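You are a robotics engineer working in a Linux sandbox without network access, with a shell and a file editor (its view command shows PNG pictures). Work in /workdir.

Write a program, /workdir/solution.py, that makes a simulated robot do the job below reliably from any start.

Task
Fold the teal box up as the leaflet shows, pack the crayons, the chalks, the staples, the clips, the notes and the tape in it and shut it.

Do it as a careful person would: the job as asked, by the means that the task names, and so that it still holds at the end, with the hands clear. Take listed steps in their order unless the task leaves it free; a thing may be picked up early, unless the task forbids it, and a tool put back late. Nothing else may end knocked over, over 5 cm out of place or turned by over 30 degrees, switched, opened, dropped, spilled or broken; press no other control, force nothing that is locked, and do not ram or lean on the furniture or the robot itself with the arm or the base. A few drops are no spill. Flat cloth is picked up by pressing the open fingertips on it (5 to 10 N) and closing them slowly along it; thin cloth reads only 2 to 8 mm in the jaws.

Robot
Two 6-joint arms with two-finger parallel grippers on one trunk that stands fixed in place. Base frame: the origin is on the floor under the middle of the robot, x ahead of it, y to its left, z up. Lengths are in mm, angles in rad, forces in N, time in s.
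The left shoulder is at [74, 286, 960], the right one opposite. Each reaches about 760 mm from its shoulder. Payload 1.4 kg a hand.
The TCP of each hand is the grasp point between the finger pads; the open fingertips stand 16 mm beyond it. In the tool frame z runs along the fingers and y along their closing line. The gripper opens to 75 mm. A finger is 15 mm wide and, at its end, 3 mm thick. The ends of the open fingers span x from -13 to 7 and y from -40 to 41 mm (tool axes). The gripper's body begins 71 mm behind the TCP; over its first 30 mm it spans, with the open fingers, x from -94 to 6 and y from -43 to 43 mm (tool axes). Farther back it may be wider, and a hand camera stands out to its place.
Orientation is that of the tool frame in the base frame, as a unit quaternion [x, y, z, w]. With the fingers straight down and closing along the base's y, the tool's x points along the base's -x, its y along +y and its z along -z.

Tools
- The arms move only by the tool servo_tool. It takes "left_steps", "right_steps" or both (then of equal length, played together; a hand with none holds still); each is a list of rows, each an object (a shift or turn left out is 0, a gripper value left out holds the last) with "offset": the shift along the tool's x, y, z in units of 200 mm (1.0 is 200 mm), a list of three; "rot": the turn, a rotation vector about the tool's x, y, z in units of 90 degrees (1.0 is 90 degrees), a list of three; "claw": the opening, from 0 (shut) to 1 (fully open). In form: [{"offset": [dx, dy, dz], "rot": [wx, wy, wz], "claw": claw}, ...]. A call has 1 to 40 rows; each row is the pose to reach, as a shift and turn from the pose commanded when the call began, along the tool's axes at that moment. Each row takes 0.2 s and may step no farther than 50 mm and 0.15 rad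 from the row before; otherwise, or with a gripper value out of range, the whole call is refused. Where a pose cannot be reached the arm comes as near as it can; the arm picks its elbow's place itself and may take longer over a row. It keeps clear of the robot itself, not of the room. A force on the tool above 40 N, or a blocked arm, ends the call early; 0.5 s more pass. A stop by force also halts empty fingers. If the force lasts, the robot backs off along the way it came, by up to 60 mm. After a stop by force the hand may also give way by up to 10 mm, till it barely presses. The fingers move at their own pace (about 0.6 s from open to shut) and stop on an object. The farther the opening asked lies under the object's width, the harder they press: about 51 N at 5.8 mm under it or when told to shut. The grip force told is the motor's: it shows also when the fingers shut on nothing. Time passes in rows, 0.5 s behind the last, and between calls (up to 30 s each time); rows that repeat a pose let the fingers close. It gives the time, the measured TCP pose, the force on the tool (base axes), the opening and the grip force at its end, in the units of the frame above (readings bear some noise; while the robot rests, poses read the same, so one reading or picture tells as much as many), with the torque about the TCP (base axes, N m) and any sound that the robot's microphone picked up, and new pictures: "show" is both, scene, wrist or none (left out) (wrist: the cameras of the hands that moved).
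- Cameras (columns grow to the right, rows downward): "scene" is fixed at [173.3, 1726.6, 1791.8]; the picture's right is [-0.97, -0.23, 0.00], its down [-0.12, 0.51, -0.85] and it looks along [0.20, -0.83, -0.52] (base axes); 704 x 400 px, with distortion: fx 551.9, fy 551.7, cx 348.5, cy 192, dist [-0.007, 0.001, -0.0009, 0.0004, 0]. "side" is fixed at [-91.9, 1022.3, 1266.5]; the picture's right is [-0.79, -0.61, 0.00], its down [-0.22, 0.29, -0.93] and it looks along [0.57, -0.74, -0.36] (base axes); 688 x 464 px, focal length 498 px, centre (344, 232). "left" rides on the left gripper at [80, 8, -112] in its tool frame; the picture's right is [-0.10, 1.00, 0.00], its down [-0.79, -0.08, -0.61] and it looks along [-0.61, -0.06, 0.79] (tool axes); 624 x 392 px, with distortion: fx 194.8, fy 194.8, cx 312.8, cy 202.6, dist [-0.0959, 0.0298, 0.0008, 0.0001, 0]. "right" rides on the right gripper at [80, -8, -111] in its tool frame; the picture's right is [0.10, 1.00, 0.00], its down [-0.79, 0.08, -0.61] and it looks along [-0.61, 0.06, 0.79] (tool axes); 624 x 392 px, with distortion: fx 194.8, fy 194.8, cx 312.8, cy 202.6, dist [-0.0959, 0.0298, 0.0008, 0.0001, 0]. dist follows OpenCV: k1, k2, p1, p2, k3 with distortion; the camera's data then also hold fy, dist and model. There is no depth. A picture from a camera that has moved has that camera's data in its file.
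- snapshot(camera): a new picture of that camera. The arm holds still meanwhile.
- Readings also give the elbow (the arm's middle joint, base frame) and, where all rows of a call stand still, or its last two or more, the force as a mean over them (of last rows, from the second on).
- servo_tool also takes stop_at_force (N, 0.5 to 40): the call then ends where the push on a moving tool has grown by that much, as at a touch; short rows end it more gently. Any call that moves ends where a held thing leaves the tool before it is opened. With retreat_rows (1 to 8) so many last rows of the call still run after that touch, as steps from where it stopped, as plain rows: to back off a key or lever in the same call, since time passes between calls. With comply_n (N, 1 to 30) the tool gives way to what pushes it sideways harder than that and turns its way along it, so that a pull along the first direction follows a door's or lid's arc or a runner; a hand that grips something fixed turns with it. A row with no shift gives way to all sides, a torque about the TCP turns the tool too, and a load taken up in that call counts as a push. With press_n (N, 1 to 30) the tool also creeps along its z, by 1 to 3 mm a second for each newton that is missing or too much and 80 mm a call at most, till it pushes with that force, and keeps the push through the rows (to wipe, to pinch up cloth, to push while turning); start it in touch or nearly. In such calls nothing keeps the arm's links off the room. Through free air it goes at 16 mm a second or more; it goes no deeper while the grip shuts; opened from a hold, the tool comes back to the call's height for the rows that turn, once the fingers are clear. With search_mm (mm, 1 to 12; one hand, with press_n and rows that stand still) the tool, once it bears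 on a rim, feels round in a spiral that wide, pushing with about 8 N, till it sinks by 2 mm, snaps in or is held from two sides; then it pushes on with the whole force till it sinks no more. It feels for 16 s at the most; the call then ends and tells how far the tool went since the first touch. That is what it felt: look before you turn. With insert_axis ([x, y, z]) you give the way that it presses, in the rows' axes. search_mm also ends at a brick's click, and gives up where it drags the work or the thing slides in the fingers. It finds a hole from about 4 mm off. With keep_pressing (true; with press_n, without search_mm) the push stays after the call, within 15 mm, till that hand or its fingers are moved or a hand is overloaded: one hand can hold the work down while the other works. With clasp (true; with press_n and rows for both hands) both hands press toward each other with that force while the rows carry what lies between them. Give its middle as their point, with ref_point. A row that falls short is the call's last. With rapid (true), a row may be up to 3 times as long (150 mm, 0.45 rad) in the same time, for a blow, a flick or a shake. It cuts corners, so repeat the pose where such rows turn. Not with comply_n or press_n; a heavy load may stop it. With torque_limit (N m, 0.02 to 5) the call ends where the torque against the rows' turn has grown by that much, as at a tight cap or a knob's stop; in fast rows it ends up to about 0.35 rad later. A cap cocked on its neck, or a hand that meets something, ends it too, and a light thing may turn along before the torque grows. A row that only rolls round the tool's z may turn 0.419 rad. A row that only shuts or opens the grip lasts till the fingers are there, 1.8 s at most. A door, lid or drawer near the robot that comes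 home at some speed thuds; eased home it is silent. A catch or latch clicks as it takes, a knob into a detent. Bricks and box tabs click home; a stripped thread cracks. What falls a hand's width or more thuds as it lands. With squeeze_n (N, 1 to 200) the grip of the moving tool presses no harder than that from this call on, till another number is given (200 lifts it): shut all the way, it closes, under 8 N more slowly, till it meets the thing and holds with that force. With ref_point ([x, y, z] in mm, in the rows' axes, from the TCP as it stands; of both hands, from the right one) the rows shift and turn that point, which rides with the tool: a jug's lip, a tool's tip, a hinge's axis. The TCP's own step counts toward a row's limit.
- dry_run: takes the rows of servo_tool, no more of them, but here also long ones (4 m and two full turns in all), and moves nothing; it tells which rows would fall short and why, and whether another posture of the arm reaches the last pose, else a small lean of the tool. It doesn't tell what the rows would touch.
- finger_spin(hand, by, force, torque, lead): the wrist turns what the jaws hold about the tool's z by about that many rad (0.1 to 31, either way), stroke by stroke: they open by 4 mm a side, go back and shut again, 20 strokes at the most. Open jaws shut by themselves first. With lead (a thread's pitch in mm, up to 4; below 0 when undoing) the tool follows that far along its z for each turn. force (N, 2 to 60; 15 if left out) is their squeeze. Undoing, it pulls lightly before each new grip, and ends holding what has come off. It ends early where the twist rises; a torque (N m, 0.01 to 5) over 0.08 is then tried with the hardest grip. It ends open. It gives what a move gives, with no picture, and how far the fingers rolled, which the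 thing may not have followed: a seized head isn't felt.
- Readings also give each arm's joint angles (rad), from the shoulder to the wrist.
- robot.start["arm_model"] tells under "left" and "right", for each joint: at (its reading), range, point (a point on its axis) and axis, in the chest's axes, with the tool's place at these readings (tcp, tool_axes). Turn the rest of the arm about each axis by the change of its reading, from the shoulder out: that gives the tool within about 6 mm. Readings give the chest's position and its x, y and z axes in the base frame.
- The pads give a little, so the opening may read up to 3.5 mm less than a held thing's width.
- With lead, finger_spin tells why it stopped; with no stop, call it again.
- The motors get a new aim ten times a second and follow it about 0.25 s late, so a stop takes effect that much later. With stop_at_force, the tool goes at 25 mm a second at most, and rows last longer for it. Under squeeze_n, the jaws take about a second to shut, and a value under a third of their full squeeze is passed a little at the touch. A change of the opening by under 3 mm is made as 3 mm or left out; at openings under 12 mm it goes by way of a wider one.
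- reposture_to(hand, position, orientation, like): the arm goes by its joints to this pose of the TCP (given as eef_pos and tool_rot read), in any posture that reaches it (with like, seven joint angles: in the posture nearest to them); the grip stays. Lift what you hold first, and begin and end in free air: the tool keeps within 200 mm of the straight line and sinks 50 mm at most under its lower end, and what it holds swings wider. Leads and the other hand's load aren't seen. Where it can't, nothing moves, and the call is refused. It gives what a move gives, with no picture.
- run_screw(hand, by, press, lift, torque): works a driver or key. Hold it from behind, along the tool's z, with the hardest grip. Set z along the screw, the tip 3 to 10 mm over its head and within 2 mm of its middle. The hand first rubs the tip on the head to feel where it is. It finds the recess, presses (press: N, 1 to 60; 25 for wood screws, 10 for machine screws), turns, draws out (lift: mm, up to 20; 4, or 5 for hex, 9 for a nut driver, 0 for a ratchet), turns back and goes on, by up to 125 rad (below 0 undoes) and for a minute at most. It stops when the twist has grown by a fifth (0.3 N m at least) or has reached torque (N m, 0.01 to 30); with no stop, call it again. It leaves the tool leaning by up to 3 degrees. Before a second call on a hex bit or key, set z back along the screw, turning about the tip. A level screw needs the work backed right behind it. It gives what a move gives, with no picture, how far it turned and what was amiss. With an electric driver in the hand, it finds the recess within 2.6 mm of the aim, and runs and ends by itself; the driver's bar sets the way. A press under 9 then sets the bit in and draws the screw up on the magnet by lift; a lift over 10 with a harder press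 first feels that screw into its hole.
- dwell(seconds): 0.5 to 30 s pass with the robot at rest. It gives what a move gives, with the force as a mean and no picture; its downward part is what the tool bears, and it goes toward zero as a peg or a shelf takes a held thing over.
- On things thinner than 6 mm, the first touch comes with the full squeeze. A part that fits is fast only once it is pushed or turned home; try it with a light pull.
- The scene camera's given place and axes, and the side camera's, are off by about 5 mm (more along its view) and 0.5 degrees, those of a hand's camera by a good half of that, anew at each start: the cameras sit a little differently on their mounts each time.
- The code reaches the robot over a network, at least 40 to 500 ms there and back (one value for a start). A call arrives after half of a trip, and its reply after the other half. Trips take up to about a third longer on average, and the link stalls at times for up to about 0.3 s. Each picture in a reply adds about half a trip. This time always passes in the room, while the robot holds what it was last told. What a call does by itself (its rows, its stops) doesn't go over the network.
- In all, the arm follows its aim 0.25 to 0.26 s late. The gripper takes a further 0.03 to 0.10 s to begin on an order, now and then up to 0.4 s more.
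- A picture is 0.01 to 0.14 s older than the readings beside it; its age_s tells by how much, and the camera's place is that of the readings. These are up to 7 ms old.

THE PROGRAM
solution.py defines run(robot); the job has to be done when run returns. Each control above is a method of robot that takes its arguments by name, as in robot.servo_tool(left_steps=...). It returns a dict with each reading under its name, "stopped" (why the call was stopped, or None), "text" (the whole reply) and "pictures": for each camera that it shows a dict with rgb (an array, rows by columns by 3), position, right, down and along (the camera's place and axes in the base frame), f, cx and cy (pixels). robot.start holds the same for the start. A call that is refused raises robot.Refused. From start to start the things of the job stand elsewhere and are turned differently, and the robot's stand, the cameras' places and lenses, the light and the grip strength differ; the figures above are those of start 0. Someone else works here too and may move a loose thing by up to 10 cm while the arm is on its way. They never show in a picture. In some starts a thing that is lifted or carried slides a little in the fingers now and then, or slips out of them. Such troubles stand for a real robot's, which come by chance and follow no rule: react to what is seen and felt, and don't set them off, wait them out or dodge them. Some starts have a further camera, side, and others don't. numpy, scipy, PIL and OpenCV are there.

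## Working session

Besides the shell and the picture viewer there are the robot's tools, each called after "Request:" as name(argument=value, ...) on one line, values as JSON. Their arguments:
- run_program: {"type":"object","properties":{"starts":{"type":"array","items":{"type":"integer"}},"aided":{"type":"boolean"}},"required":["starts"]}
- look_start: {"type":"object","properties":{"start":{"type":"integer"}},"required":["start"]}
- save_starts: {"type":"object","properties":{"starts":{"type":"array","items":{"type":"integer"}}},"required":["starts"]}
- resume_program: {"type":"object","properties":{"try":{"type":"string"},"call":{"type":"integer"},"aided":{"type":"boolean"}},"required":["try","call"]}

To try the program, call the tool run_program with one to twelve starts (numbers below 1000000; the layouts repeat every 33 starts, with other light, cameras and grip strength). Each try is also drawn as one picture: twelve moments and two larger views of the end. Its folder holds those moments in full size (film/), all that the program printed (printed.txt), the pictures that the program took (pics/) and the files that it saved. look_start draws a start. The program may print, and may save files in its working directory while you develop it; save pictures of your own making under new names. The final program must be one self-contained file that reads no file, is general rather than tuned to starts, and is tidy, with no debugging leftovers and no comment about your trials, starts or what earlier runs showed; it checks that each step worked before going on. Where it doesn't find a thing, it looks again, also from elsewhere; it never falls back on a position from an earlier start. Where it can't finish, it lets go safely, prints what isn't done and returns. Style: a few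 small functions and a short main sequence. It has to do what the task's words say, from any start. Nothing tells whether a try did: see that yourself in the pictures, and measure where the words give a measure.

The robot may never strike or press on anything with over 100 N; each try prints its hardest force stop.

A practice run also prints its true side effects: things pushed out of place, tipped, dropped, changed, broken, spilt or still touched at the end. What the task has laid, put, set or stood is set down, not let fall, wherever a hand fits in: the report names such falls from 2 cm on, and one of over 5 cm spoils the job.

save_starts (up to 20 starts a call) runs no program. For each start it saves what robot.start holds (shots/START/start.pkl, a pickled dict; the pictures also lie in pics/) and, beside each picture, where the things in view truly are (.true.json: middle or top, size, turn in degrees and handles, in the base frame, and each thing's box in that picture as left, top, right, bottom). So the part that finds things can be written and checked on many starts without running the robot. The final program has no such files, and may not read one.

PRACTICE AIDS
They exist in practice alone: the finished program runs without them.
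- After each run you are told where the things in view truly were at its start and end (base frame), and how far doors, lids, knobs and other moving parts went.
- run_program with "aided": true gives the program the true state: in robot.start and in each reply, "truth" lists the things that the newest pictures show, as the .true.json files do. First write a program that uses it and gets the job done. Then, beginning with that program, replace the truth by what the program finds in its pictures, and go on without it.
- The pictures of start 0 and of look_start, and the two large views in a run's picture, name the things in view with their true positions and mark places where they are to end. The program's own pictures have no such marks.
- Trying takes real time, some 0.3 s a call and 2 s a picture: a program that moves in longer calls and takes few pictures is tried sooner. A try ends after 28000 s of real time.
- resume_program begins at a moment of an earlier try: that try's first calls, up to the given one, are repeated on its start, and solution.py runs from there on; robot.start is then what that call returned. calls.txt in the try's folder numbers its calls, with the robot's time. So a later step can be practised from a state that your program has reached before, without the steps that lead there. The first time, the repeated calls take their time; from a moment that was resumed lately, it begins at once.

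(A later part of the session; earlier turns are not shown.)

```bash
cd /workdir; ls; wc -l *.py
```

```text
__pycache__
cal1.pkl
cal1.py
cal2.py
dv.py
ex_ear.py
feas.py
kin.py
kin0.py
kp.py
lay.py
lay2.py
mont.py
outl.pkl
outl.py
pics
runs
shots
solution.py
start0
t1.py
up.py
v
xl.py
   14 cal1.py
   24 cal2.py
   31 dv.py
   43 ex_ear.py
   25 feas.py
   47 kin.py
   17 kin0.py
   20 kp.py
   26 lay.py
   14 lay2.py
    5 mont.py
   72 outl.py
   17 solution.py
   14 t1.py
    6 up.py
  128 xl.py
  503 total
```

```bash
cd /workdir; cat kin.py; cat xl.py
```

```text
import numpy as np, cv2
from scipy.spatial.transform import Rotation as Rot
J=[0,1,3,4,5,6]
def rot(v): return cv2.Rodrigues(np.asarray(v,float))[0]
def rotvec(R): return Rot.from_matrix(R).as_rotvec()
def pose(R=np.eye(3),p=(0,0,0)):
    T=np.eye(4); T[:3,:3]=R; T[:3,3]=p; return T
inv=np.linalg.inv
def ori(yaw,pitch=0,roll=0):
    return Rot.from_euler('ZYZ',[yaw,180-pitch,roll],degrees=True).as_matrix()
class Kin:
    def __init__(s,m,chest=(0,0,960)):
        s.ax=np.array(m['axis'])[J]; s.ax/=np.linalg.norm(s.ax,axis=1)[:,None]; s.pt=np.array(m['point'])[J]+chest; s.at=np.array(m['at'])[J]
        s.lo,s.hi=np.array(m['range'])[J].T; s.T0=pose(Rot.from_matrix(np.array(m['tool_axes']).T).as_matrix(),np.add(m['tcp'],chest))
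    def fk(s,q,full=False):
        R=np.eye(3); t=np.zeros(3); A=np.empty((6,3)); P=np.empty((6,3))
        for i in range(6):
            A[i]=R@s.ax[i]; P[i]=R@s.pt[i]+t; R=R@rot(s.ax[i]*(q[i]-s.at[i])); t=P[i]-R@s.pt[i]
        T=pose(R,t)@s.T0
        if not full: return T
        return T,np.vstack([np.cross(A,T[:3,3]-P).T,A.T]),P
    def ik(s,T,q,n=30,margin=0):
        q=np.array(q,float); W=np.array([1,1,1,200,200,200.])
        for i in range(n):
            C,Jm,_=s.fk(q,True); e=np.r_[T[:3,3]-C[:3,3],cv2.Rodrigues(T[:3,:3]@C[:3,:3].T)[0].ravel()]*W
            if np.linalg.norm(e)<.02: break
            A=Jm*W[:,None]; d=np.linalg.solve(A.T@A+25*np.eye(6),A.T@e)
            q=np.clip(q+d*min(1,.5/np.abs(d).max()),s.lo+margin,s.hi-margin)
        return q,np.linalg.norm(e)
    def solve(s,R,p):
        """R (n,3,3), p fingertip (n,3) -> q (n,6), reach margin"""
        g=s.ax[0][2]; g=np.sign(g); z=R[...,2]; W=p-R[...,0]*44-z*182.4-[s.pt[0][0],s.pt[0][1],960]
        psi=np.arctan2(W[...,1],W[...,0]); e=np.stack([np.cos(psi),np.sin(psi),0*psi],-1); n=np.stack([-e[...,1],e[...,0],0*psi],-1)
        th=np.arctan2((z*e).sum(-1),z[...,2])%(2*np.pi); a=e*np.cos(th)[...,None]-np.sin(th)[...,None]*[0,0,1]
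        q5=np.arccos(g*(z*n).sum(-1)); q6=g*np.arctan2((R[...,0]*np.cross(z,a)).sum(-1),(R[...,0]*a).sum(-1))
        r=np.hypot(W[...,0],W[...,1])-20-74*np.sin(th); h=W[...,2]-74*np.cos(th); c=(r*r+h*h-264**2-252.2**2)/(2*264*252.2); ga=np.arccos(np.clip(c,-1,1))
        q2=np.arctan2(r,h)-np.arctan2(252.2*np.sin(ga),264+252.2*np.cos(ga)); q3=ga+.2402
        return np.stack([g*psi,q2,q3,th-q2-q3,q5,q6],-1),c
    def ikp(s,T,q,off=0,margin=.02):
        d=T[:2,3]-s.pt[0][:2]; n=np.r_[-d[1],d[0],0]/np.linalg.norm(d); A=np.r_[0,np.arange(.25,70,.25),-np.arange(.25,50,.25)]
        R=Rot.from_rotvec(-np.radians(A)[:,None]*n).as_matrix()@T[:3,:3]; ro=0
        for k in range(3):
            q,c=s.solve(R,T[:3,3]); ex=q[:,5]-off[5]-np.clip(q[:,5]-off[5],s.lo[5]+margin,s.hi[5]-margin)
            if k<2: R=R@Rot.from_rotvec(np.c_[0*ex,0*ex,-ex*np.sign(s.ax[0][2])]).as_matrix(); ro=ro+ex
        q=q-off; bad=np.maximum(0,np.maximum(s.lo+margin-q,q-s.hi+margin))[:,:5].sum(1)+np.maximum(c-.97,0)
        i=np.argmin(bad*1e5+abs(A)); q=np.clip(q[i],s.lo+margin,s.hi-margin); C=s.fk(q+off)
        return q,np.linalg.norm(C[:3,3]+16*C[:3,2]-T[:3,3]),np.degrees(np.linalg.norm(rotvec(C[:3,:3].T@T[:3,:3])))
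"""experiment library (aided)"""
import os,pickle,time
from kin import *
import outl, dv
from scipy.optimize import least_squares
np.set_printoptions(precision=1,suppress=True,linewidth=200)
H=np.array([(42,-169),(42,-172),(77,-172),(77,-169),(101.3,-169),(103.9,-119.1),(106.5,-119.1),(106.5,-74),(109.5,-74),(109.5,-129.4),(140,-129.4),(150,-109.7),(150,-70.7),(152,-70.7),(152,70.7),(150,70.7),(150,103.6),(140,123.3),(109.5,123.3),(109.5,74),(106.5,74),(106.5,119),(102.3,126),(112,130.5),(121,137),(130.5,149.5),(139.2,166.8),(139.2,236),(102.3,251.2),(102.3,257),(97.8,257),(85.4,294.1)],float)
FR=np.array([4.5,13,10,9,7.5,7.5])/1000
KP=np.array([80,80,80,10,10,10.])
TIP=pose(p=(0,0,16))
def small(x): return pose(rot(x[:3]),x[3:6])
def rd(r,h): return pose(Rot.from_quat(r[h+'_tool_rot']).as_matrix(),r[h+'_eef_pos'])
class Arm:
    def __init__(s,st,h):
        s.h=h; s.K=Kin(st['arm_model'][h]); s.cmd=rd(st,h); s.q=np.array(st[h+'_joint angles'])[J]; s.x=np.zeros(12); s.lead=np.zeros(6)
        s.X=inv(rd(st,h))@dv.camT(st['pictures'][h]); s.claw=1.; s.goal=s.K.fk(s.q)@TIP; s.qr=s.q.copy()
    def true(s,q): return s.K.fk(q+s.x[:6])@TIP
def lerp(A,B,t): return pose(A[:3,:3]@rot(rotvec(A[:3,:3].T@B[:3,:3])*t),A[:3,3]+(B[:3,3]-A[:3,3])*t)
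robot=None
class W:
    def __init__(s,st):
        s.A={h:Arm(st,h) for h in ('left','right')}; s.n=0; s.T={}; s.note(st); s.pics=[]
    def note(s,r):
        for t in r.get('truth',[]): s.T[t['name'].replace('teal box ','')]=t
        s.fresh={t['name'].replace('teal box ',''):t for t in r.get('truth',[])}
        for h,a in s.A.items():
            if h+'_joint angles' in r: a.qr=np.array(r[h+'_joint angles'])[J]
        s.r=r
    def call(s,f,**k):
        r=getattr(robot,f)(**k); s.n+=1; s.note(r); return r
    def rebox(s):
        b=s.T['teal box']; s.B=dv.boxT(*b['centre'][:2],b['yaw'])
    def ang(s): return {k:round(t['now']) for k,t in s.fresh.items() if abs(t.get('now',0))>=1},[(t['centre'],t['yaw'],t['tilt']) for k,t in s.fresh.items() if k=='teal box']
    def tip(s,h): return inv(s.B)@s.A[h].true(s.A[h].qr)
    def go(s,left=None,right=None,step=25,show='none',tag=None,fstep=2,**kw):
        """each: list of (pose in box frame, claw)"""
        P={h:w for h,w in (('left',left),('right',right)) if w}
        rows={h:[] for h in P}; m=max(len(w) for w in P.values())
        for i in range(m):
            seg={}; FF={}
            for h,w in P.items():
                a=s.A[h]; T,c,*f=w[min(i,len(w)-1)]; seg[h]=(a.goal,a.goal if T is None else s.B@T,a.claw if c is None else c); FF[h]=(getattr(a,'F',np.zeros(3)),s.B[:3,:3]@(f[0] if f else np.zeros(3))); a.F=FF[h][1]
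            n=max(int(np.ceil(max(np.linalg.norm(A[:3,3]-B[:3,3])/step,np.linalg.norm(rotvec(A[:3,:3].T@B[:3,:3]))/(.36 if kw.get('rapid') else min(.125,step/100)),1))) for A,B,c in seg.values()); n=max(n,int(np.ceil(max(np.linalg.norm(a-b) for a,b in FF.values())/fstep)))
            for h,(A,B,c) in seg.items():
                a=s.A[h]
                for k in range(n):
                    q,e,eo=a.K.ikp(lerp(A,B,(k+1)/n),a.q,a.x[:6])
                    if (e>2 or eo>4) and k==n-1 and i==m-1: print('IK',h,round(e),round(eo),q)
                    a.lead=np.clip(a.lead+(q-a.q)*3,-FR,FR); a.q=q
                    T,Jm,_=a.K.fk(q,True); Jt=Jm[:3]+np.cross(Jm[3:].T,T[:3,2]*16).T; F=FF[h][0]+(FF[h][1]-FF[h][0])*(k+1)/n
                    rows[h].append((a.K.fk(np.clip(q+a.lead+getattr(a,'bias',0)+Jt.T@F/1000/KP,a.K.lo+.006,a.K.hi-.006)),c))
                a.goal=B; a.claw=c
        new={h:[] for h in rows}
        for i in range(len(rows[h])):
            pv={h:(R[i-1][0] if i else s.A[h].cmd) for h,R in rows.items()}
            n=int(max(max(np.linalg.norm(pv[h][:3,3]-R[i][0][:3,3])/48,np.linalg.norm(rotvec(pv[h][:3,:3].T@R[i][0][:3,:3]))/(.42 if kw.get('rapid') else .14)) for h,R in rows.items()))+1
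            for h,R in rows.items(): new[h]+=[(lerp(pv[h],R[i][0],(k+1)/n),R[i][1]) for k in range(n)]
        rows=new
        N=len(next(iter(rows.values())))
        for i in range(0,N,40):
            k={h+'_steps':[{'offset':list((inv(s.A[h].cmd)@T)[:3,3]/200),'rot':list(rotvec((inv(s.A[h].cmd)@T)[:3,:3])/(np.pi/2)),'claw':c} for T,c in R[i:i+40]] for h,R in rows.items()}
            r=s.call('servo_tool',**k,**kw,show=show if i+40>=N else 'none')
            for h,R in rows.items(): s.A[h].cmd=R[i:i+40][-1][0]
            pickle.dump((s.n,tag,{h:(s.A[h].q,s.A[h].lead,s.A[h].qr,r[h+'_wrist_force'],r[h+'_torque'],s.tip(h),s.A[h].goal) for h in P}),open('calls.pkl','ab'))
            ex=[l for l in r['text'].split('\n') if not l.startswith(('left_','right_','chest','time_s','left joints','right joints','stops so far'))]
            if ex or r['stopped']: print('  !',s.n,ex)
            if 'now the measured one' in r['text'] or 'out of reach' in r['text']:
                s.resync()
                break
        if tag is not None:
            print(s.n,tag,*[f"{h[0]} {s.tip(h)[:3,3]} F{np.array(r[h+'_wrist_force'])@s.B[:3,:3]} o{r[h+'_opening']}" for h in P],*(s.ang() if r['pictures'] else []))
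            s.keep(tag,r)
        s.save(); return r
    def resync(s):
        for h,a in s.A.items(): a.cmd=rd(s.r,h); a.q=a.qr.copy(); a.goal=a.true(a.q); a.F=np.zeros(3); a.lead*=0
    def settle(s,h,tol=.6,**kw):
        a=s.A[h]; o=[]
        for k in range(4):
            e=a.q-a.qr; er=np.linalg.norm(a.true(a.q)[:3,3]-a.true(a.qr)[:3,3]); o.append(round(er,1))
            if er<tol: break
            m=abs(e)>.0008; a.lead=np.where(m,FR*np.sign(e),a.lead); a.bias=getattr(a,'bias',0)+e*m*.8
            s.go(**{h:[(None,None)]})
        print('   settle',*o,getattr(a,'bias',0)*1000)
        if kw: s.go(**{h:[(None,None)]},**kw)
    def keep(s,tag,r):
        for c,p in r['pictures'].items():
            im=np.ascontiguousarray(np.clip(p['rgb'][:,:,::-1]*1.5,0,255).astype(np.uint8)); cv2.putText(im,f'{s.n} {tag} {c}',(5,18),0,.6,(0,255,255),2)
            cv2.imwrite(f'k_{s.n:03d}_{c}.png',im)
    def snap(s,c,tag=''):
        r=s.call('snapshot',camera=c); s.keep(tag,r); print(s.n,tag,*s.ang()); return r
    def aim(s,h,p,pitch=0,roll=0,yaw=None):
        """tip pose in the box frame; yaw None: away from the shoulder"""
        if yaw is None:
            d=(s.B@np.r_[p,1])[:2]-s.A[h].K.pt[0][:2]; yaw=np.degrees(np.arctan2(d[1],d[0])-np.arctan2(s.B[1,0],s.B[0,0]))
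        return pose(ori(yaw,pitch,roll),p)
    def calib(s,h):
        a=s.A[h]; D=[]; g=1 if h=='left' else -1
        for p,pi,ro in (((-60*g,60,140),15,0),((-60*g,60,90),15,60*g),((0,0,70),35,10*g),((-20*g,40,90),25,-50*g),((-100*g,0,80),5,0)):
            r=s.go(**{h:[(s.aim(h,p,pi,ro),0)]},show='wrist',step=35); c=r['pictures'][h]; T,e,n=outl.fit(c,inv(s.B)@dv.camT(c),H)
            if e<.35 and n>80: D.append((a.qr,s.B@T@inv(a.X)))
        def res(x):
            o=[]
            for q,Tt in D:
                T=a.K.fk(q+x[:6])@small(x[6:]); o+=[Tt[:3,3]-T[:3,3],rotvec(Tt[:3,:3]@T[:3,:3].T)*200]
            return np.concatenate(o+[x/np.r_[[.05]*6,[.004]*3,[2]*3]])
        r=least_squares(res,np.zeros(12)); a.x=r.x; a.goal=a.true(a.q); print(h,len(D),r.x*np.r_[[1000]*9,1,1,1],np.std(r.fun).round(2))
    def see(s,h):
        a=s.A[h]; c=s.r['pictures'][h]; T,e,n=outl.fit(c,inv(s.B)@a.true(a.qr)@inv(TIP)@small(a.x[6:])@a.X,H,(8,4,2))
        t=T@inv(a.X)@inv(small(a.x[6:]))@TIP; d=t[:3,3]-s.tip(h)[:3,3]; print('   see',t[:3,3],d,round(e,2),n); return d
    def save(s):
        r=s.r; s.r=None; pickle.dump(s,open(f'st_{s.n}.pkl','wb')); s.r=r
def begin(rb,src=None):
    global robot; robot=rb
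    if src:
        w=pickle.load(open(f'/workdir/runs/{src[0]}/st_{src[1]}.pkl','rb')); w.r=rb.start; w.note(rb.start)
        if src==('012_start15',13): w.resync()
        return w
    w=W(rb.start); w.rebox(); return w
def hand(p,heading,lx=0,ly=0):
    """tip at p; heading: where the fin side faces; lx, ly: how the fingers point, degrees from straight down"""
    z=np.array([np.tan(np.radians(lx)),np.tan(np.radians(ly)),-1]); z/=np.linalg.norm(z); a=np.cross([0,0,-1],z); n=np.linalg.norm(a)
    return pose(rot(a/max(n,1e-9)*np.arcsin(n))@ori(heading),p)
def cs(a): return np.cos(np.radians(a)),np.sin(np.radians(a))
Z=np.array([0,0,1.])
def jaw(p,u,lean,sg=1,pitch=0,gap=0):
    """the outer finger's inner corner at p; u: outward; fingers point inward by lean; sg 1: fin side to the left of u"""
    u=np.r_[u,0.][:3]; c,s_=cs(lean); z=-u*s_-Z*c; b=u*c-Z*s_; x=-sg*np.cross(Z,u); R=np.array([x,np.cross(z,x),z]).T
    return pose(R@rot([0,np.radians(-pitch),0]),np.asarray(p)-b*gap/2)
```

```bash
cd /workdir; cat dv.py outl.py solution.py feas.py ex_ear.py mont.py up.py; ls runs
```

```text
import numpy as np, cv2, json, pickle, glob
from scipy.spatial.transform import Rotation as Rot
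np.set_printoptions(precision=2,suppress=True,linewidth=200)
def loadpic(f):
    c=json.load(open(f.replace('.png','.json'))); c={k:(np.array(v) if isinstance(v,list) else v) for k,v in c.items()}
    c['rgb']=cv2.imread(f)[:,:,::-1].copy(); return c
def camT(c):
    T=np.eye(4); R=np.array([c['right'],c['down'],c['along']]).T
    u,_,v=np.linalg.svd(R); T[:3,:3]=u@v; T[:3,3]=c['position']; return T
def proj(c,T,P):
    q=(np.asarray(P,float)-T[:3,3])@T[:3,:3]; z=np.maximum(q[...,2],1e-3)
    x,y=q[...,0]/z,q[...,1]/z; r=x*x+y*y
    k1,k2,p1,p2,k3=c.get('dist',np.zeros(5)); g=1+k1*r+k2*r*r+k3*r**3
    u=x*g+2*p1*x*y+p2*(r+2*x*x); v=y*g+p1*(r+2*y*y)+2*p2*x*y
    return np.stack([u*c['f']+c['cx'],v*c.get('fy',c['f'])+c['cy']],-1)
def truth(s):
    T={}
    for f in glob.glob(f'/workdir/shots/{s}/pics/*.true.json'):
        for t in json.load(open(f))['things']: T[t['name']]=t
    return T
def boxT(x,y,yaw,z=740):
    T=np.eye(4); T[:3,:3]=Rot.from_euler('z',yaw,degrees=True).as_matrix(); T[:3,3]=[x,y,z]; return T
def rectify(c,T,x0,x1,y0,y1,s,z):
    X,Y=np.meshgrid(np.arange(x0,x1,1/s),np.arange(y1,y0,-1/s))
    uv=proj(c,T,np.stack([X,Y,X*0+z],-1)).astype(np.float32)
    return cv2.remap(c['rgb'],uv[...,0],uv[...,1],cv2.INTER_CUBIC)
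def save(f,im,g=1): cv2.imwrite(f,np.clip(im[:,:,::-1]*float(g),0,255).astype(np.uint8))
def tile(ims,n):
    ims=list(ims)
    while len(ims)%n: ims.append(ims[0]*0)
    return np.vstack([np.hstack(ims[i:i+n]) for i in range(0,len(ims),n)])
from dv import *
from scipy.optimize import least_squares
from scipy.ndimage import map_coordinates, gaussian_filter
half=np.array([(42,-169),(42,-172),(77,-172),(77,-169),(102,-169),(102,-119.1),(106.5,-119.1),(106.5,-74),(108.5,-74),(108.5,-128),(140,-128),(150.5,-110),(150.5,-70.7),(152,-70.7),(152,70.7),(150.5,70.7),(150.5,104),(141,121.4),(108.5,121.4),(108.5,74),(104,74),(104,119),(102.3,123),(112,127),(122,135),(131,148),(138,167),(138,237),(102.3,251),(102.3,257),(96,257),(85,294)],float)
def full(h): return np.vstack([h,h[::-1]*[-1,1]])
def samples(h,step=5,minlen=10):
    P=full(h); out=[]
    for i in range(len(P)):
        a,b=P[i],P[(i+1)%len(P)]; L=np.linalg.norm(b-a)
        if L<minlen or (i in (7,8,18,19,20) or len(P)-2-i in (7,8,18,19,20)): continue
        for t in (np.arange(int(L/step))+.5)/int(L/step):
            if min(t,1-t)*L>1.5: out.append((i,t))
    return np.array(out)
def pts(h,S,T):
    P=full(h); i=S[:,0].astype(int); a,b=P[i],P[(i+1)%len(P)]; p=a+(b-a)*S[:,1:]; d=(b-a)/np.linalg.norm(b-a,axis=1)[:,None]
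    n=np.c_[d[:,1],-d[:,0]]; z=np.where(((T[:2,3]-p)*n).sum(1)>0,0,3)
    return np.c_[p,z],np.c_[d,0*z],np.c_[n,0*z]
def upd(T,x):
    D=np.eye(4); D[:3,:3]=Rot.from_rotvec(x[:3]).as_matrix(); D[:3,3]=x[3:6]; return T@D
def measure(c,T,h,S,w):
    p,d,n=pts(h,S,T); u=proj(c,T,p); t=proj(c,T,p+d)-u; t/=np.linalg.norm(t,axis=1)[:,None]; m=np.c_[t[:,1],-t[:,0]]
    m*=np.sign(((proj(c,T,p+n)-u)*m).sum(1))[:,None]
    s=np.arange(-w-3,w+3.01,.25); uv=u[:,None]+m[:,None]*s[None,:,None]
    if 'R' not in c:
        f=c['rgb'].astype(np.float32); c['R']=gaussian_filter(f[...,0],.6); c['G']=gaussian_filter(f[...,1],.6)
    R=map_coordinates(c['R'],[uv[...,1],uv[...,0]],order=1,cval=np.nan); G=map_coordinates(c['G'],[uv[...,1],uv[...,0]],order=1,cval=np.nan)
    g=R[:,16:-8]-R[:,8:-16]; ok=(R[:,:-24]<.6*G[:,:-24])&(R[:,24:]>.8*G[:,24:])&(R[:,24:]>60)
    g=np.nan_to_num(g)*ok; k=g.argmax(1); good=g.max(1)>15; r=np.arange(len(k))
    kk=np.clip(k[:,None]+np.arange(-4,5),0,g.shape[1]-1); ww=g[r[:,None],kk]**2+1e-9; pos=(s[12:-12][kk]*ww).sum(1)/ww.sum(1)
    good&=((p-T[:3,3])@T[:3,2]>30)&(np.linalg.norm((p-T[:3,3])@T[:3,:2],axis=1)<1.9*((p-T[:3,3])@T[:3,2]))
    return good,u+m*pos[:,None],m
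def fit(c,T,h,ws=(30,20,12,6,3,2)):
    S=samples(h)
    for w in ws:
        good,q,m=measure(c,T,h,S,w); p=pts(h,S,T)[0][good]; q=q[good]; m=m[good]
        if good.sum()<20: return T,9,0
        r=least_squares(lambda x:np.r_[((proj(c,upd(T,x),p)-q)*m).sum(1),x[3:]*w/50],np.zeros(6),loss='cauchy',f_scale=w/4,x_scale=[.01]*3+[1]*3); T=upd(T,r.x)
    return T,np.median(abs(r.fun)),good.sum()
if __name__=='__main__':
    V=[]
    for f in sorted(glob.glob('runs/003_start0/pics/00[1-8]_left.png')): V.append((loadpic(f),boxT(463,122,-69),f))
    for s in range(40):
        b=truth(s)['teal box']
        for k in ('left','scene'): V.append((loadpic(f'shots/{s}/pics/000_{k}.png'),boxT(*b['centre'][:2],b['yaw']),f'{s}{k}'))
    W=[]
    for c,B,f in V:
        T0=np.linalg.inv(B)@camT(c); T,e,n=fit(c,T0,half)
        if e<.45 and n>110: W.append([c,T,f,T0,B])
    print(len(W),len(V))
    h=half.copy(); S=samples(h)
    for it in range(8):
        M=[measure(c,T,h,S,2.5) for c,T,*_ in W]
        def res(x):
            hh=x.reshape(-1,2); o=[((proj(c,T,pts(hh,S,T)[0][g])-q[g])*m[g]).sum(1) for (c,T,*_),(g,q,m) in zip(W,M)]
            return np.concatenate(o+[(x-half.ravel())*.3,[100*(hh[13,0]-151.9),100*(hh[14,0]-151.9),30*(hh[9,1]+127.7),30*(hh[18,1]-121.4)]])
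        h=least_squares(res,h.ravel(),loss='cauchy',f_scale=.5,max_nfev=8).x.reshape(-1,2)
        for w in W: w[1],e,n=fit(w[0],w[1],h,(2.5,))
    print(h.round(1).tolist()); pickle.dump((h,W),open('outl.pkl','wb'))
    acc=0;wt=0
    for c,T,f,T0,B in W:
        if 'left' in f:
            im=rectify(c,T,-160,160,-180,305,3,3).astype(float); ok=cv2.erode((im[...,1]>40).astype(np.uint8),np.ones((25,25)))[...,None]
            X,Y=np.meshgrid(np.arange(-160,160,1/3),np.arange(305,-180,-1/3)); u=proj(c,T,np.stack([X,Y,X*0+3],-1))
            d=np.abs(np.diff(u,axis=0,append=u[-2:-1])).sum(-1)[...,None]
            acc=acc+im*ok*d**3; wt=wt+ok*d**3
    im=np.ascontiguousarray(np.clip(acc/(wt+1e-9)*1.8,0,255).astype(np.uint8))
    cv2.polylines(im,[np.int32(np.c_[h[:,0]+160,305-h[:,1]]*3*16)],False,(255,0,0),1,cv2.LINE_AA,4)
    save('v/a.png',im)
    for c,T,f,T0,B in W:
        if 'left' in f:
            E=B@T@np.linalg.inv(B@T0); Tc=B@T0; tcp=Tc[:3,3]+Tc[:3,:3]@[-.0,-5,137]
            print(f[-14:],np.degrees(Rot.from_matrix(E[:3,:3]).as_rotvec()),E[:3,:3]@tcp+E[:3,3]-tcp)
import sys; sys.path.insert(0,'/workdir')
from xl import *
def run(robot):
    w=begin(robot,('021_start15',28))
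    u=np.array([-1.,0,0]); d=np.array([1.8,2.9,0]); hg=np.array([-106.5,0,1.5])
    def G(lean,gap,up=0): return jaw(np.array([-103,-20,3+up])-d,u,lean,-1,0,-gap)
    w.go(left=[(G(-32,45),0,(0,0,-10)),(G(-22,45),0,(0,0,-5))],tag='back',show='wrist',fstep=4)
    w.go(left=[(G(-22,45,2),.75),(G(-22,45,40),.75),(G(0,45,70),.4)],tag='off',show='wrist',squeeze_n=200); w.rebox()
    def K(a,r): c,s=cs(a); return jaw(hg+r*(c*u+s*Z)-d,u,90-a,-1)
    for top in (60,90,110,130,145):
        a0=w.T['left side']['now']
        if a0<12: break
        b=max(a0,33)
        w.go(left=[(K(b,75),.4),(K(b,45),.4),(K(b,14),.4),(K(b,14),0),(K(b,14),0),(K(b,14),0)],tag='pinch',show='wrist')
        r=w.go(left=[(K(a,14),0,(0,0,-6)) for a in np.linspace(b,top,8)],tag=f'fold{top}',show='wrist'); print(w.B[:3,:3].T@r['left_torque']*1000)
        w.go(left=[(K(a,14),0,(0,0,-3)) for a in np.linspace(top,top-20,3)]+[(K(top-20,14),.5)]*3+[(K(top-20,60),.5)],tag=f'rel{top}',show='wrist'); w.rebox()
    w.call('dwell',seconds=30); w.snap('left','later')
from xl import *
st=pickle.load(open('shots/15/start.pkl','rb'))
def hull(g):
    P=[]
    for s in (1,-1):
        P+=[(x,s*(g/2+20),-60) for x in (-70,6)]+[(x,s*43,z) for x in (-94,6) for z in (-71,-101)]+[(x,s*30,z) for x in (60,105) for z in (-95,-135)]+[(x,s*38,z) for x in (-80,-8) for z in (-130,-200)]
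    return np.array(P,float)-[0,0,16]
def test(a,B,pts,u,leans):
    best=None
    for p in pts:
      for sg in (1,-1):
        for pitch in sorted(range(-40,51,5),key=abs):
            T=np.array([B@jaw(p,u,l,sg,pitch,-50) for l in leans]); q,c=a.K.solve(T[:,:3,:3],T[:,:3,3])
            if (q<a.K.lo+.08).any() or (q>a.K.hi-.08).any() or c.max()>.95: continue
            P=np.einsum('nij,kj->nki',T[:,:3,:3],hull(50))+T[:,None,:3,3]
            if P[...,2].min()<748 or ((P[...,0]<140)&(P[...,2]>835)&(P[...,2]<960)).any(): continue
            if best is None or abs(pitch)<abs(best): best=pitch
            break
    return best
ops={'lside':([(-97,y,3) for y in (-30,30)],(-1,0)),'rside':([(97,y,3) for y in (-30,30)],(1,0)),'lwing':([(-93,180,3)],(-1,0)),'rwing':([(93,180,3)],(1,0)),'inner':([(x,-112,3) for x in (-20,20,88)],(0,-1)),'tuck':([(x,248,3) for x in (-60,60)],(0,1))}
for h in ('left','right'):
  a=Arm(st,h)
  for x,y in ((300,130),(300,280),(360,200),(410,130),(410,280),(480,230)):
    for yaw in ((-120,-105,-90,-75,-60,-30,0) if h=='left' else (-105,-90,-75)):
        B=dv.boxT(x,y,yaw); print(h,x,y,f'{yaw:5d}',*[f"{k}:{str(test(a,B,*v,(3,-15,-30,-45))):4s}" for k,v in ops.items() if h=='left' or k=='inner'])
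import sys; sys.path.insert(0,'/workdir')
from xl import *
def run(robot):
    w=begin(robot,('012_start15',13)); w.n=13
    w.go(right=[(w.aim('right',(10,-10,40),35),0),(w.aim('right',(200,-10,120),25),0)])
    D=lambda y,z,h=90:hand((0,y,z),h)
    w.go(left=[(D(-20,60),.8),(D(-20,12),.8)])
    w.go(left=[(D(-20,4),.8),(D(-20,4),.8,(0,0,-5))],step=4,tag='press',show='wrist')
    w.go(left=[(D(20,4,95),.8,(0,2,-5))],step=8,tag='drag',show='wrist')
    w.go(left=[(D(20,5,95),.8),(D(20,60,95),.8),(hand((-150,-80,90),90),.3)],tag='up',show='wrist'); w.rebox()
    Hd=lambda z:w.aim('right',(0,-40,z),25)
    w.go(right=[(Hd(50),0),(Hd(12),0)])
    w.go(right=[(Hd(5),0),(Hd(5),0,(0,0,-9))],step=5,tag='press')
    u=np.array([0,-1.,0]); d=np.zeros(3); hg=np.array([-125,-70.7,1.5]); E='left front ear'
    def at(a,r,lean,dz=0,gap=22.5): c,s=cs(a); return jaw(hg+r*(c*u+s*Z)+dz*Z-d,u,lean,-1,0,gap)
    lean,F=20,3
    w.go(left=[(at(0,68,lean,60),.3),(at(0,61,lean,8),.3)],show='wrist'); d+=w.see('left'); d[2]=1
    w.go(left=[(at(0,61,lean,4),.3)]); w.settle('left')
    w.go(left=[(at(0,61,lean,4),.3),(at(0,61,lean,-.5),.3),(at(0,61,lean,-.5),.3,(0,0,-1))],step=4,tag='down')
    d[2]-=w.tip('left')[2,3]-at(0,61,lean,-.5)[2,3]+.3; print(d)
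    w.go(left=[(at(0,58.7,lean),.3,(0,1,0)),(at(0,58.7,lean),.3,(0,F,0))],step=4,tag='push',show='wrist')
    def arc(a): c,s=cs(a); return (at(a,58.7,lean),.3,-F*(c*u+s*Z)+1*min(1,a/12)*(c*Z-s*u))
    w.go(left=[arc(a) for a in (1,2,3,4,5,7,9)],tag='lift0',show='wrist')
    w.go(left=[arc(a) for a in range(12,46,6)],step=20,tag='lift',show='wrist')
    w.go(left=[(at(42,58.7,lean),.3),(at(35,80,lean),.3)],tag='off',show='wrist')
    for top in (65,90,110):
        a0=w.T[E]['now']
        if a0<8: return
        L=lambda a:max(0,min(30,(100-a)*.5))
        def P(a,r,f=0):
            c,s=cs(a); n=c*Z-s*u; T=at(a,r,L(a),gap=0); T[:3,3]-=3.5*n; return (T,0,f*n)
        b=max(a0-12,5); r=52
        w.go(left=[P(max(a0,25),85),P(b,70),P(b,r)])
        w.go(left=[P(a,r,1) for a in np.linspace(b,top,10)],tag=f'push{top}',show='wrist')
        w.go(left=[P(a,r) for a in np.linspace(top,top-45,5)]+[P(top-45,80)],tag=f'rel{top}',show='wrist')
    w.go(left=[(hand((-140,-100,100),180),.4)],right=[(w.aim('right',(0,-40,5),25),0),(w.aim('right',(0,-40,40),25),0),(w.aim('right',(200,-10,120),25),0)],tag='away',show='wrist')
    def K(a,up=0):
        c=np.array([-106.5,0,1.5]); T=hand((-124,-70.7,14+up),0,15,0); T[:3,3]-=d
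        return pose(p=c)@pose(rot([0,np.radians(a),0]))@pose(p=-c)@T
    w.go(left=[(K(0,70),.4),(K(0),.4),(K(0),0),(K(0),0),(K(0),0)],tag='pinch',show='wrist')
    for a in (15,30,45,60):
        r=w.go(left=[(K(a-7),0,(0,0,-4)),(K(a),0,(0,0,-4))],tag=f'side{a}',show='wrist'); print(w.B[:3,:3].T@r['left_torque']*1000)
    w.go(left=[(K(50),0),(K(40),0),(K(40),.4),(K(40),.4),(K(40,70),.4)],tag='rel',show='wrist')
import sys,glob,cv2,numpy as np
d=sorted(glob.glob('/workdir/runs/'+sys.argv[1]+'*'))[-1]; pat=sys.argv[2] if len(sys.argv)>2 else 'k_*'; n=int(sys.argv[3]) if len(sys.argv)>3 else 3; sc=float(sys.argv[4]) if len(sys.argv)>4 else 1
fs=sorted(sum((glob.glob(d+'/'+p+'.png') for p in pat.split(',')),[])); ims=[cv2.resize(cv2.imread(f),(int(624*sc),int(392*sc)),interpolation=cv2.INTER_AREA if sc<1 else cv2.INTER_CUBIC) for f in fs]
while len(ims)%n: ims.append(ims[0]*0)
cv2.imwrite('/workdir/v/a.png',np.vstack([np.hstack(ims[i:i+n]) for i in range(0,len(ims),n)])); print(d,len(fs))
import sys, cv2, numpy as np
# up.py in out x0 y0 x1 y1 scale [gain]
a=sys.argv
im=cv2.imread(a[1]); x0,y0,x1,y1=map(int,a[3:7]); s=float(a[7]); g=float(a[8]) if len(a)>8 else 1
im=cv2.resize(im[y0:y1,x0:x1],None,fx=s,fy=s,interpolation=cv2.INTER_CUBIC)
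cv2.imwrite(a[2],np.clip(im*g,0,255).astype(np.uint8))
003_start0
004_start23
004_start31
005_start23
006_start23
007_start23
008_start23
009_start23
010_start23
011_start23
012_start15
013_start15
014_start15
015_start15
016_start15
017_start15
018_start15
019_start15
020_start15
021_start15
022_start15
```

View /workdir/start0/pics/000_scene.png

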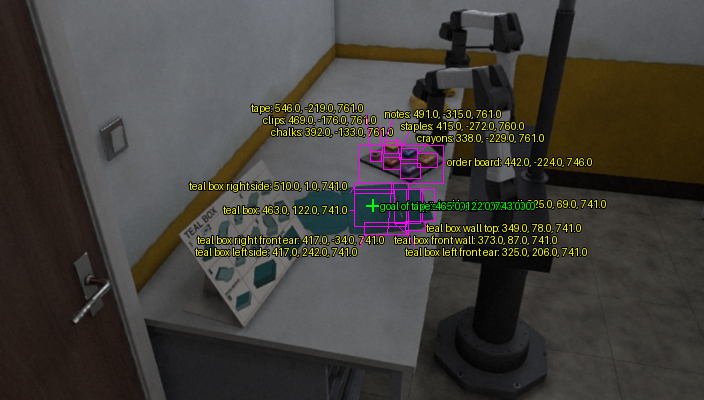

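View /workdir/start0/pics/000_side.png

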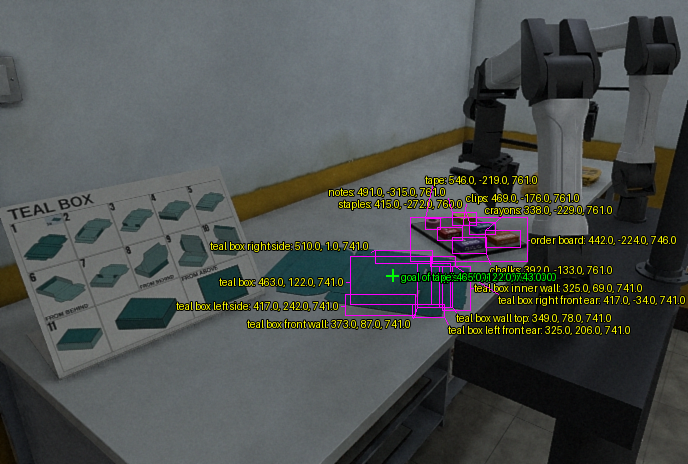

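```bash
cd /workdir; ls runs/022_start15 runs/022_start15/pics | head -80; python3 mont.py 022 'k_02[9]*,k_03[2]*,k_04[1]*,k_045*' 2 1.3
```

```text
runs/022_start15:
calls.pkl
calls.txt
film
film.png
k_029_left.png
k_030_left.png
k_031_left.png
k_032_left.png
k_033_left.png
k_034_left.png
k_035_left.png
k_036_left.png
k_037_left.png
k_038_left.png
k_039_left.png
k_040_left.png
k_041_left.png
k_042_left.png
k_043_left.png
k_044_left.png
k_045_left.png
k_047_left.png
pics
printed.txt
solution.py
st_29.pkl
st_30.pkl
st_31.pkl
st_32.pkl
st_33.pkl
st_34.pkl
st_35.pkl
st_36.pkl
st_37.pkl
st_38.pkl
st_39.pkl
st_40.pkl
st_41.pkl
st_42.pkl
st_43.pkl
st_44.pkl
st_45.pkl

runs/022_start15/pics:
044_left.json
044_left.png
046_left.json
046_left.png
047_left.json
047_left.png
049_left.json
049_left.png
050_left.json
050_left.png
052_left.json
052_left.png
053_left.json
053_left.png
055_left.json
055_left.png
056_left.json
056_left.png
058_left.json
058_left.png
059_left.json
059_left.png
061_left.json
061_left.png
062_left.json
062_left.png
064_left.json
064_left.png
065_left.json
065_left.png
067_left.json
067_left.png
068_left.json
068_left.png
070_left.json
/workdir/runs/022_start15 4
```

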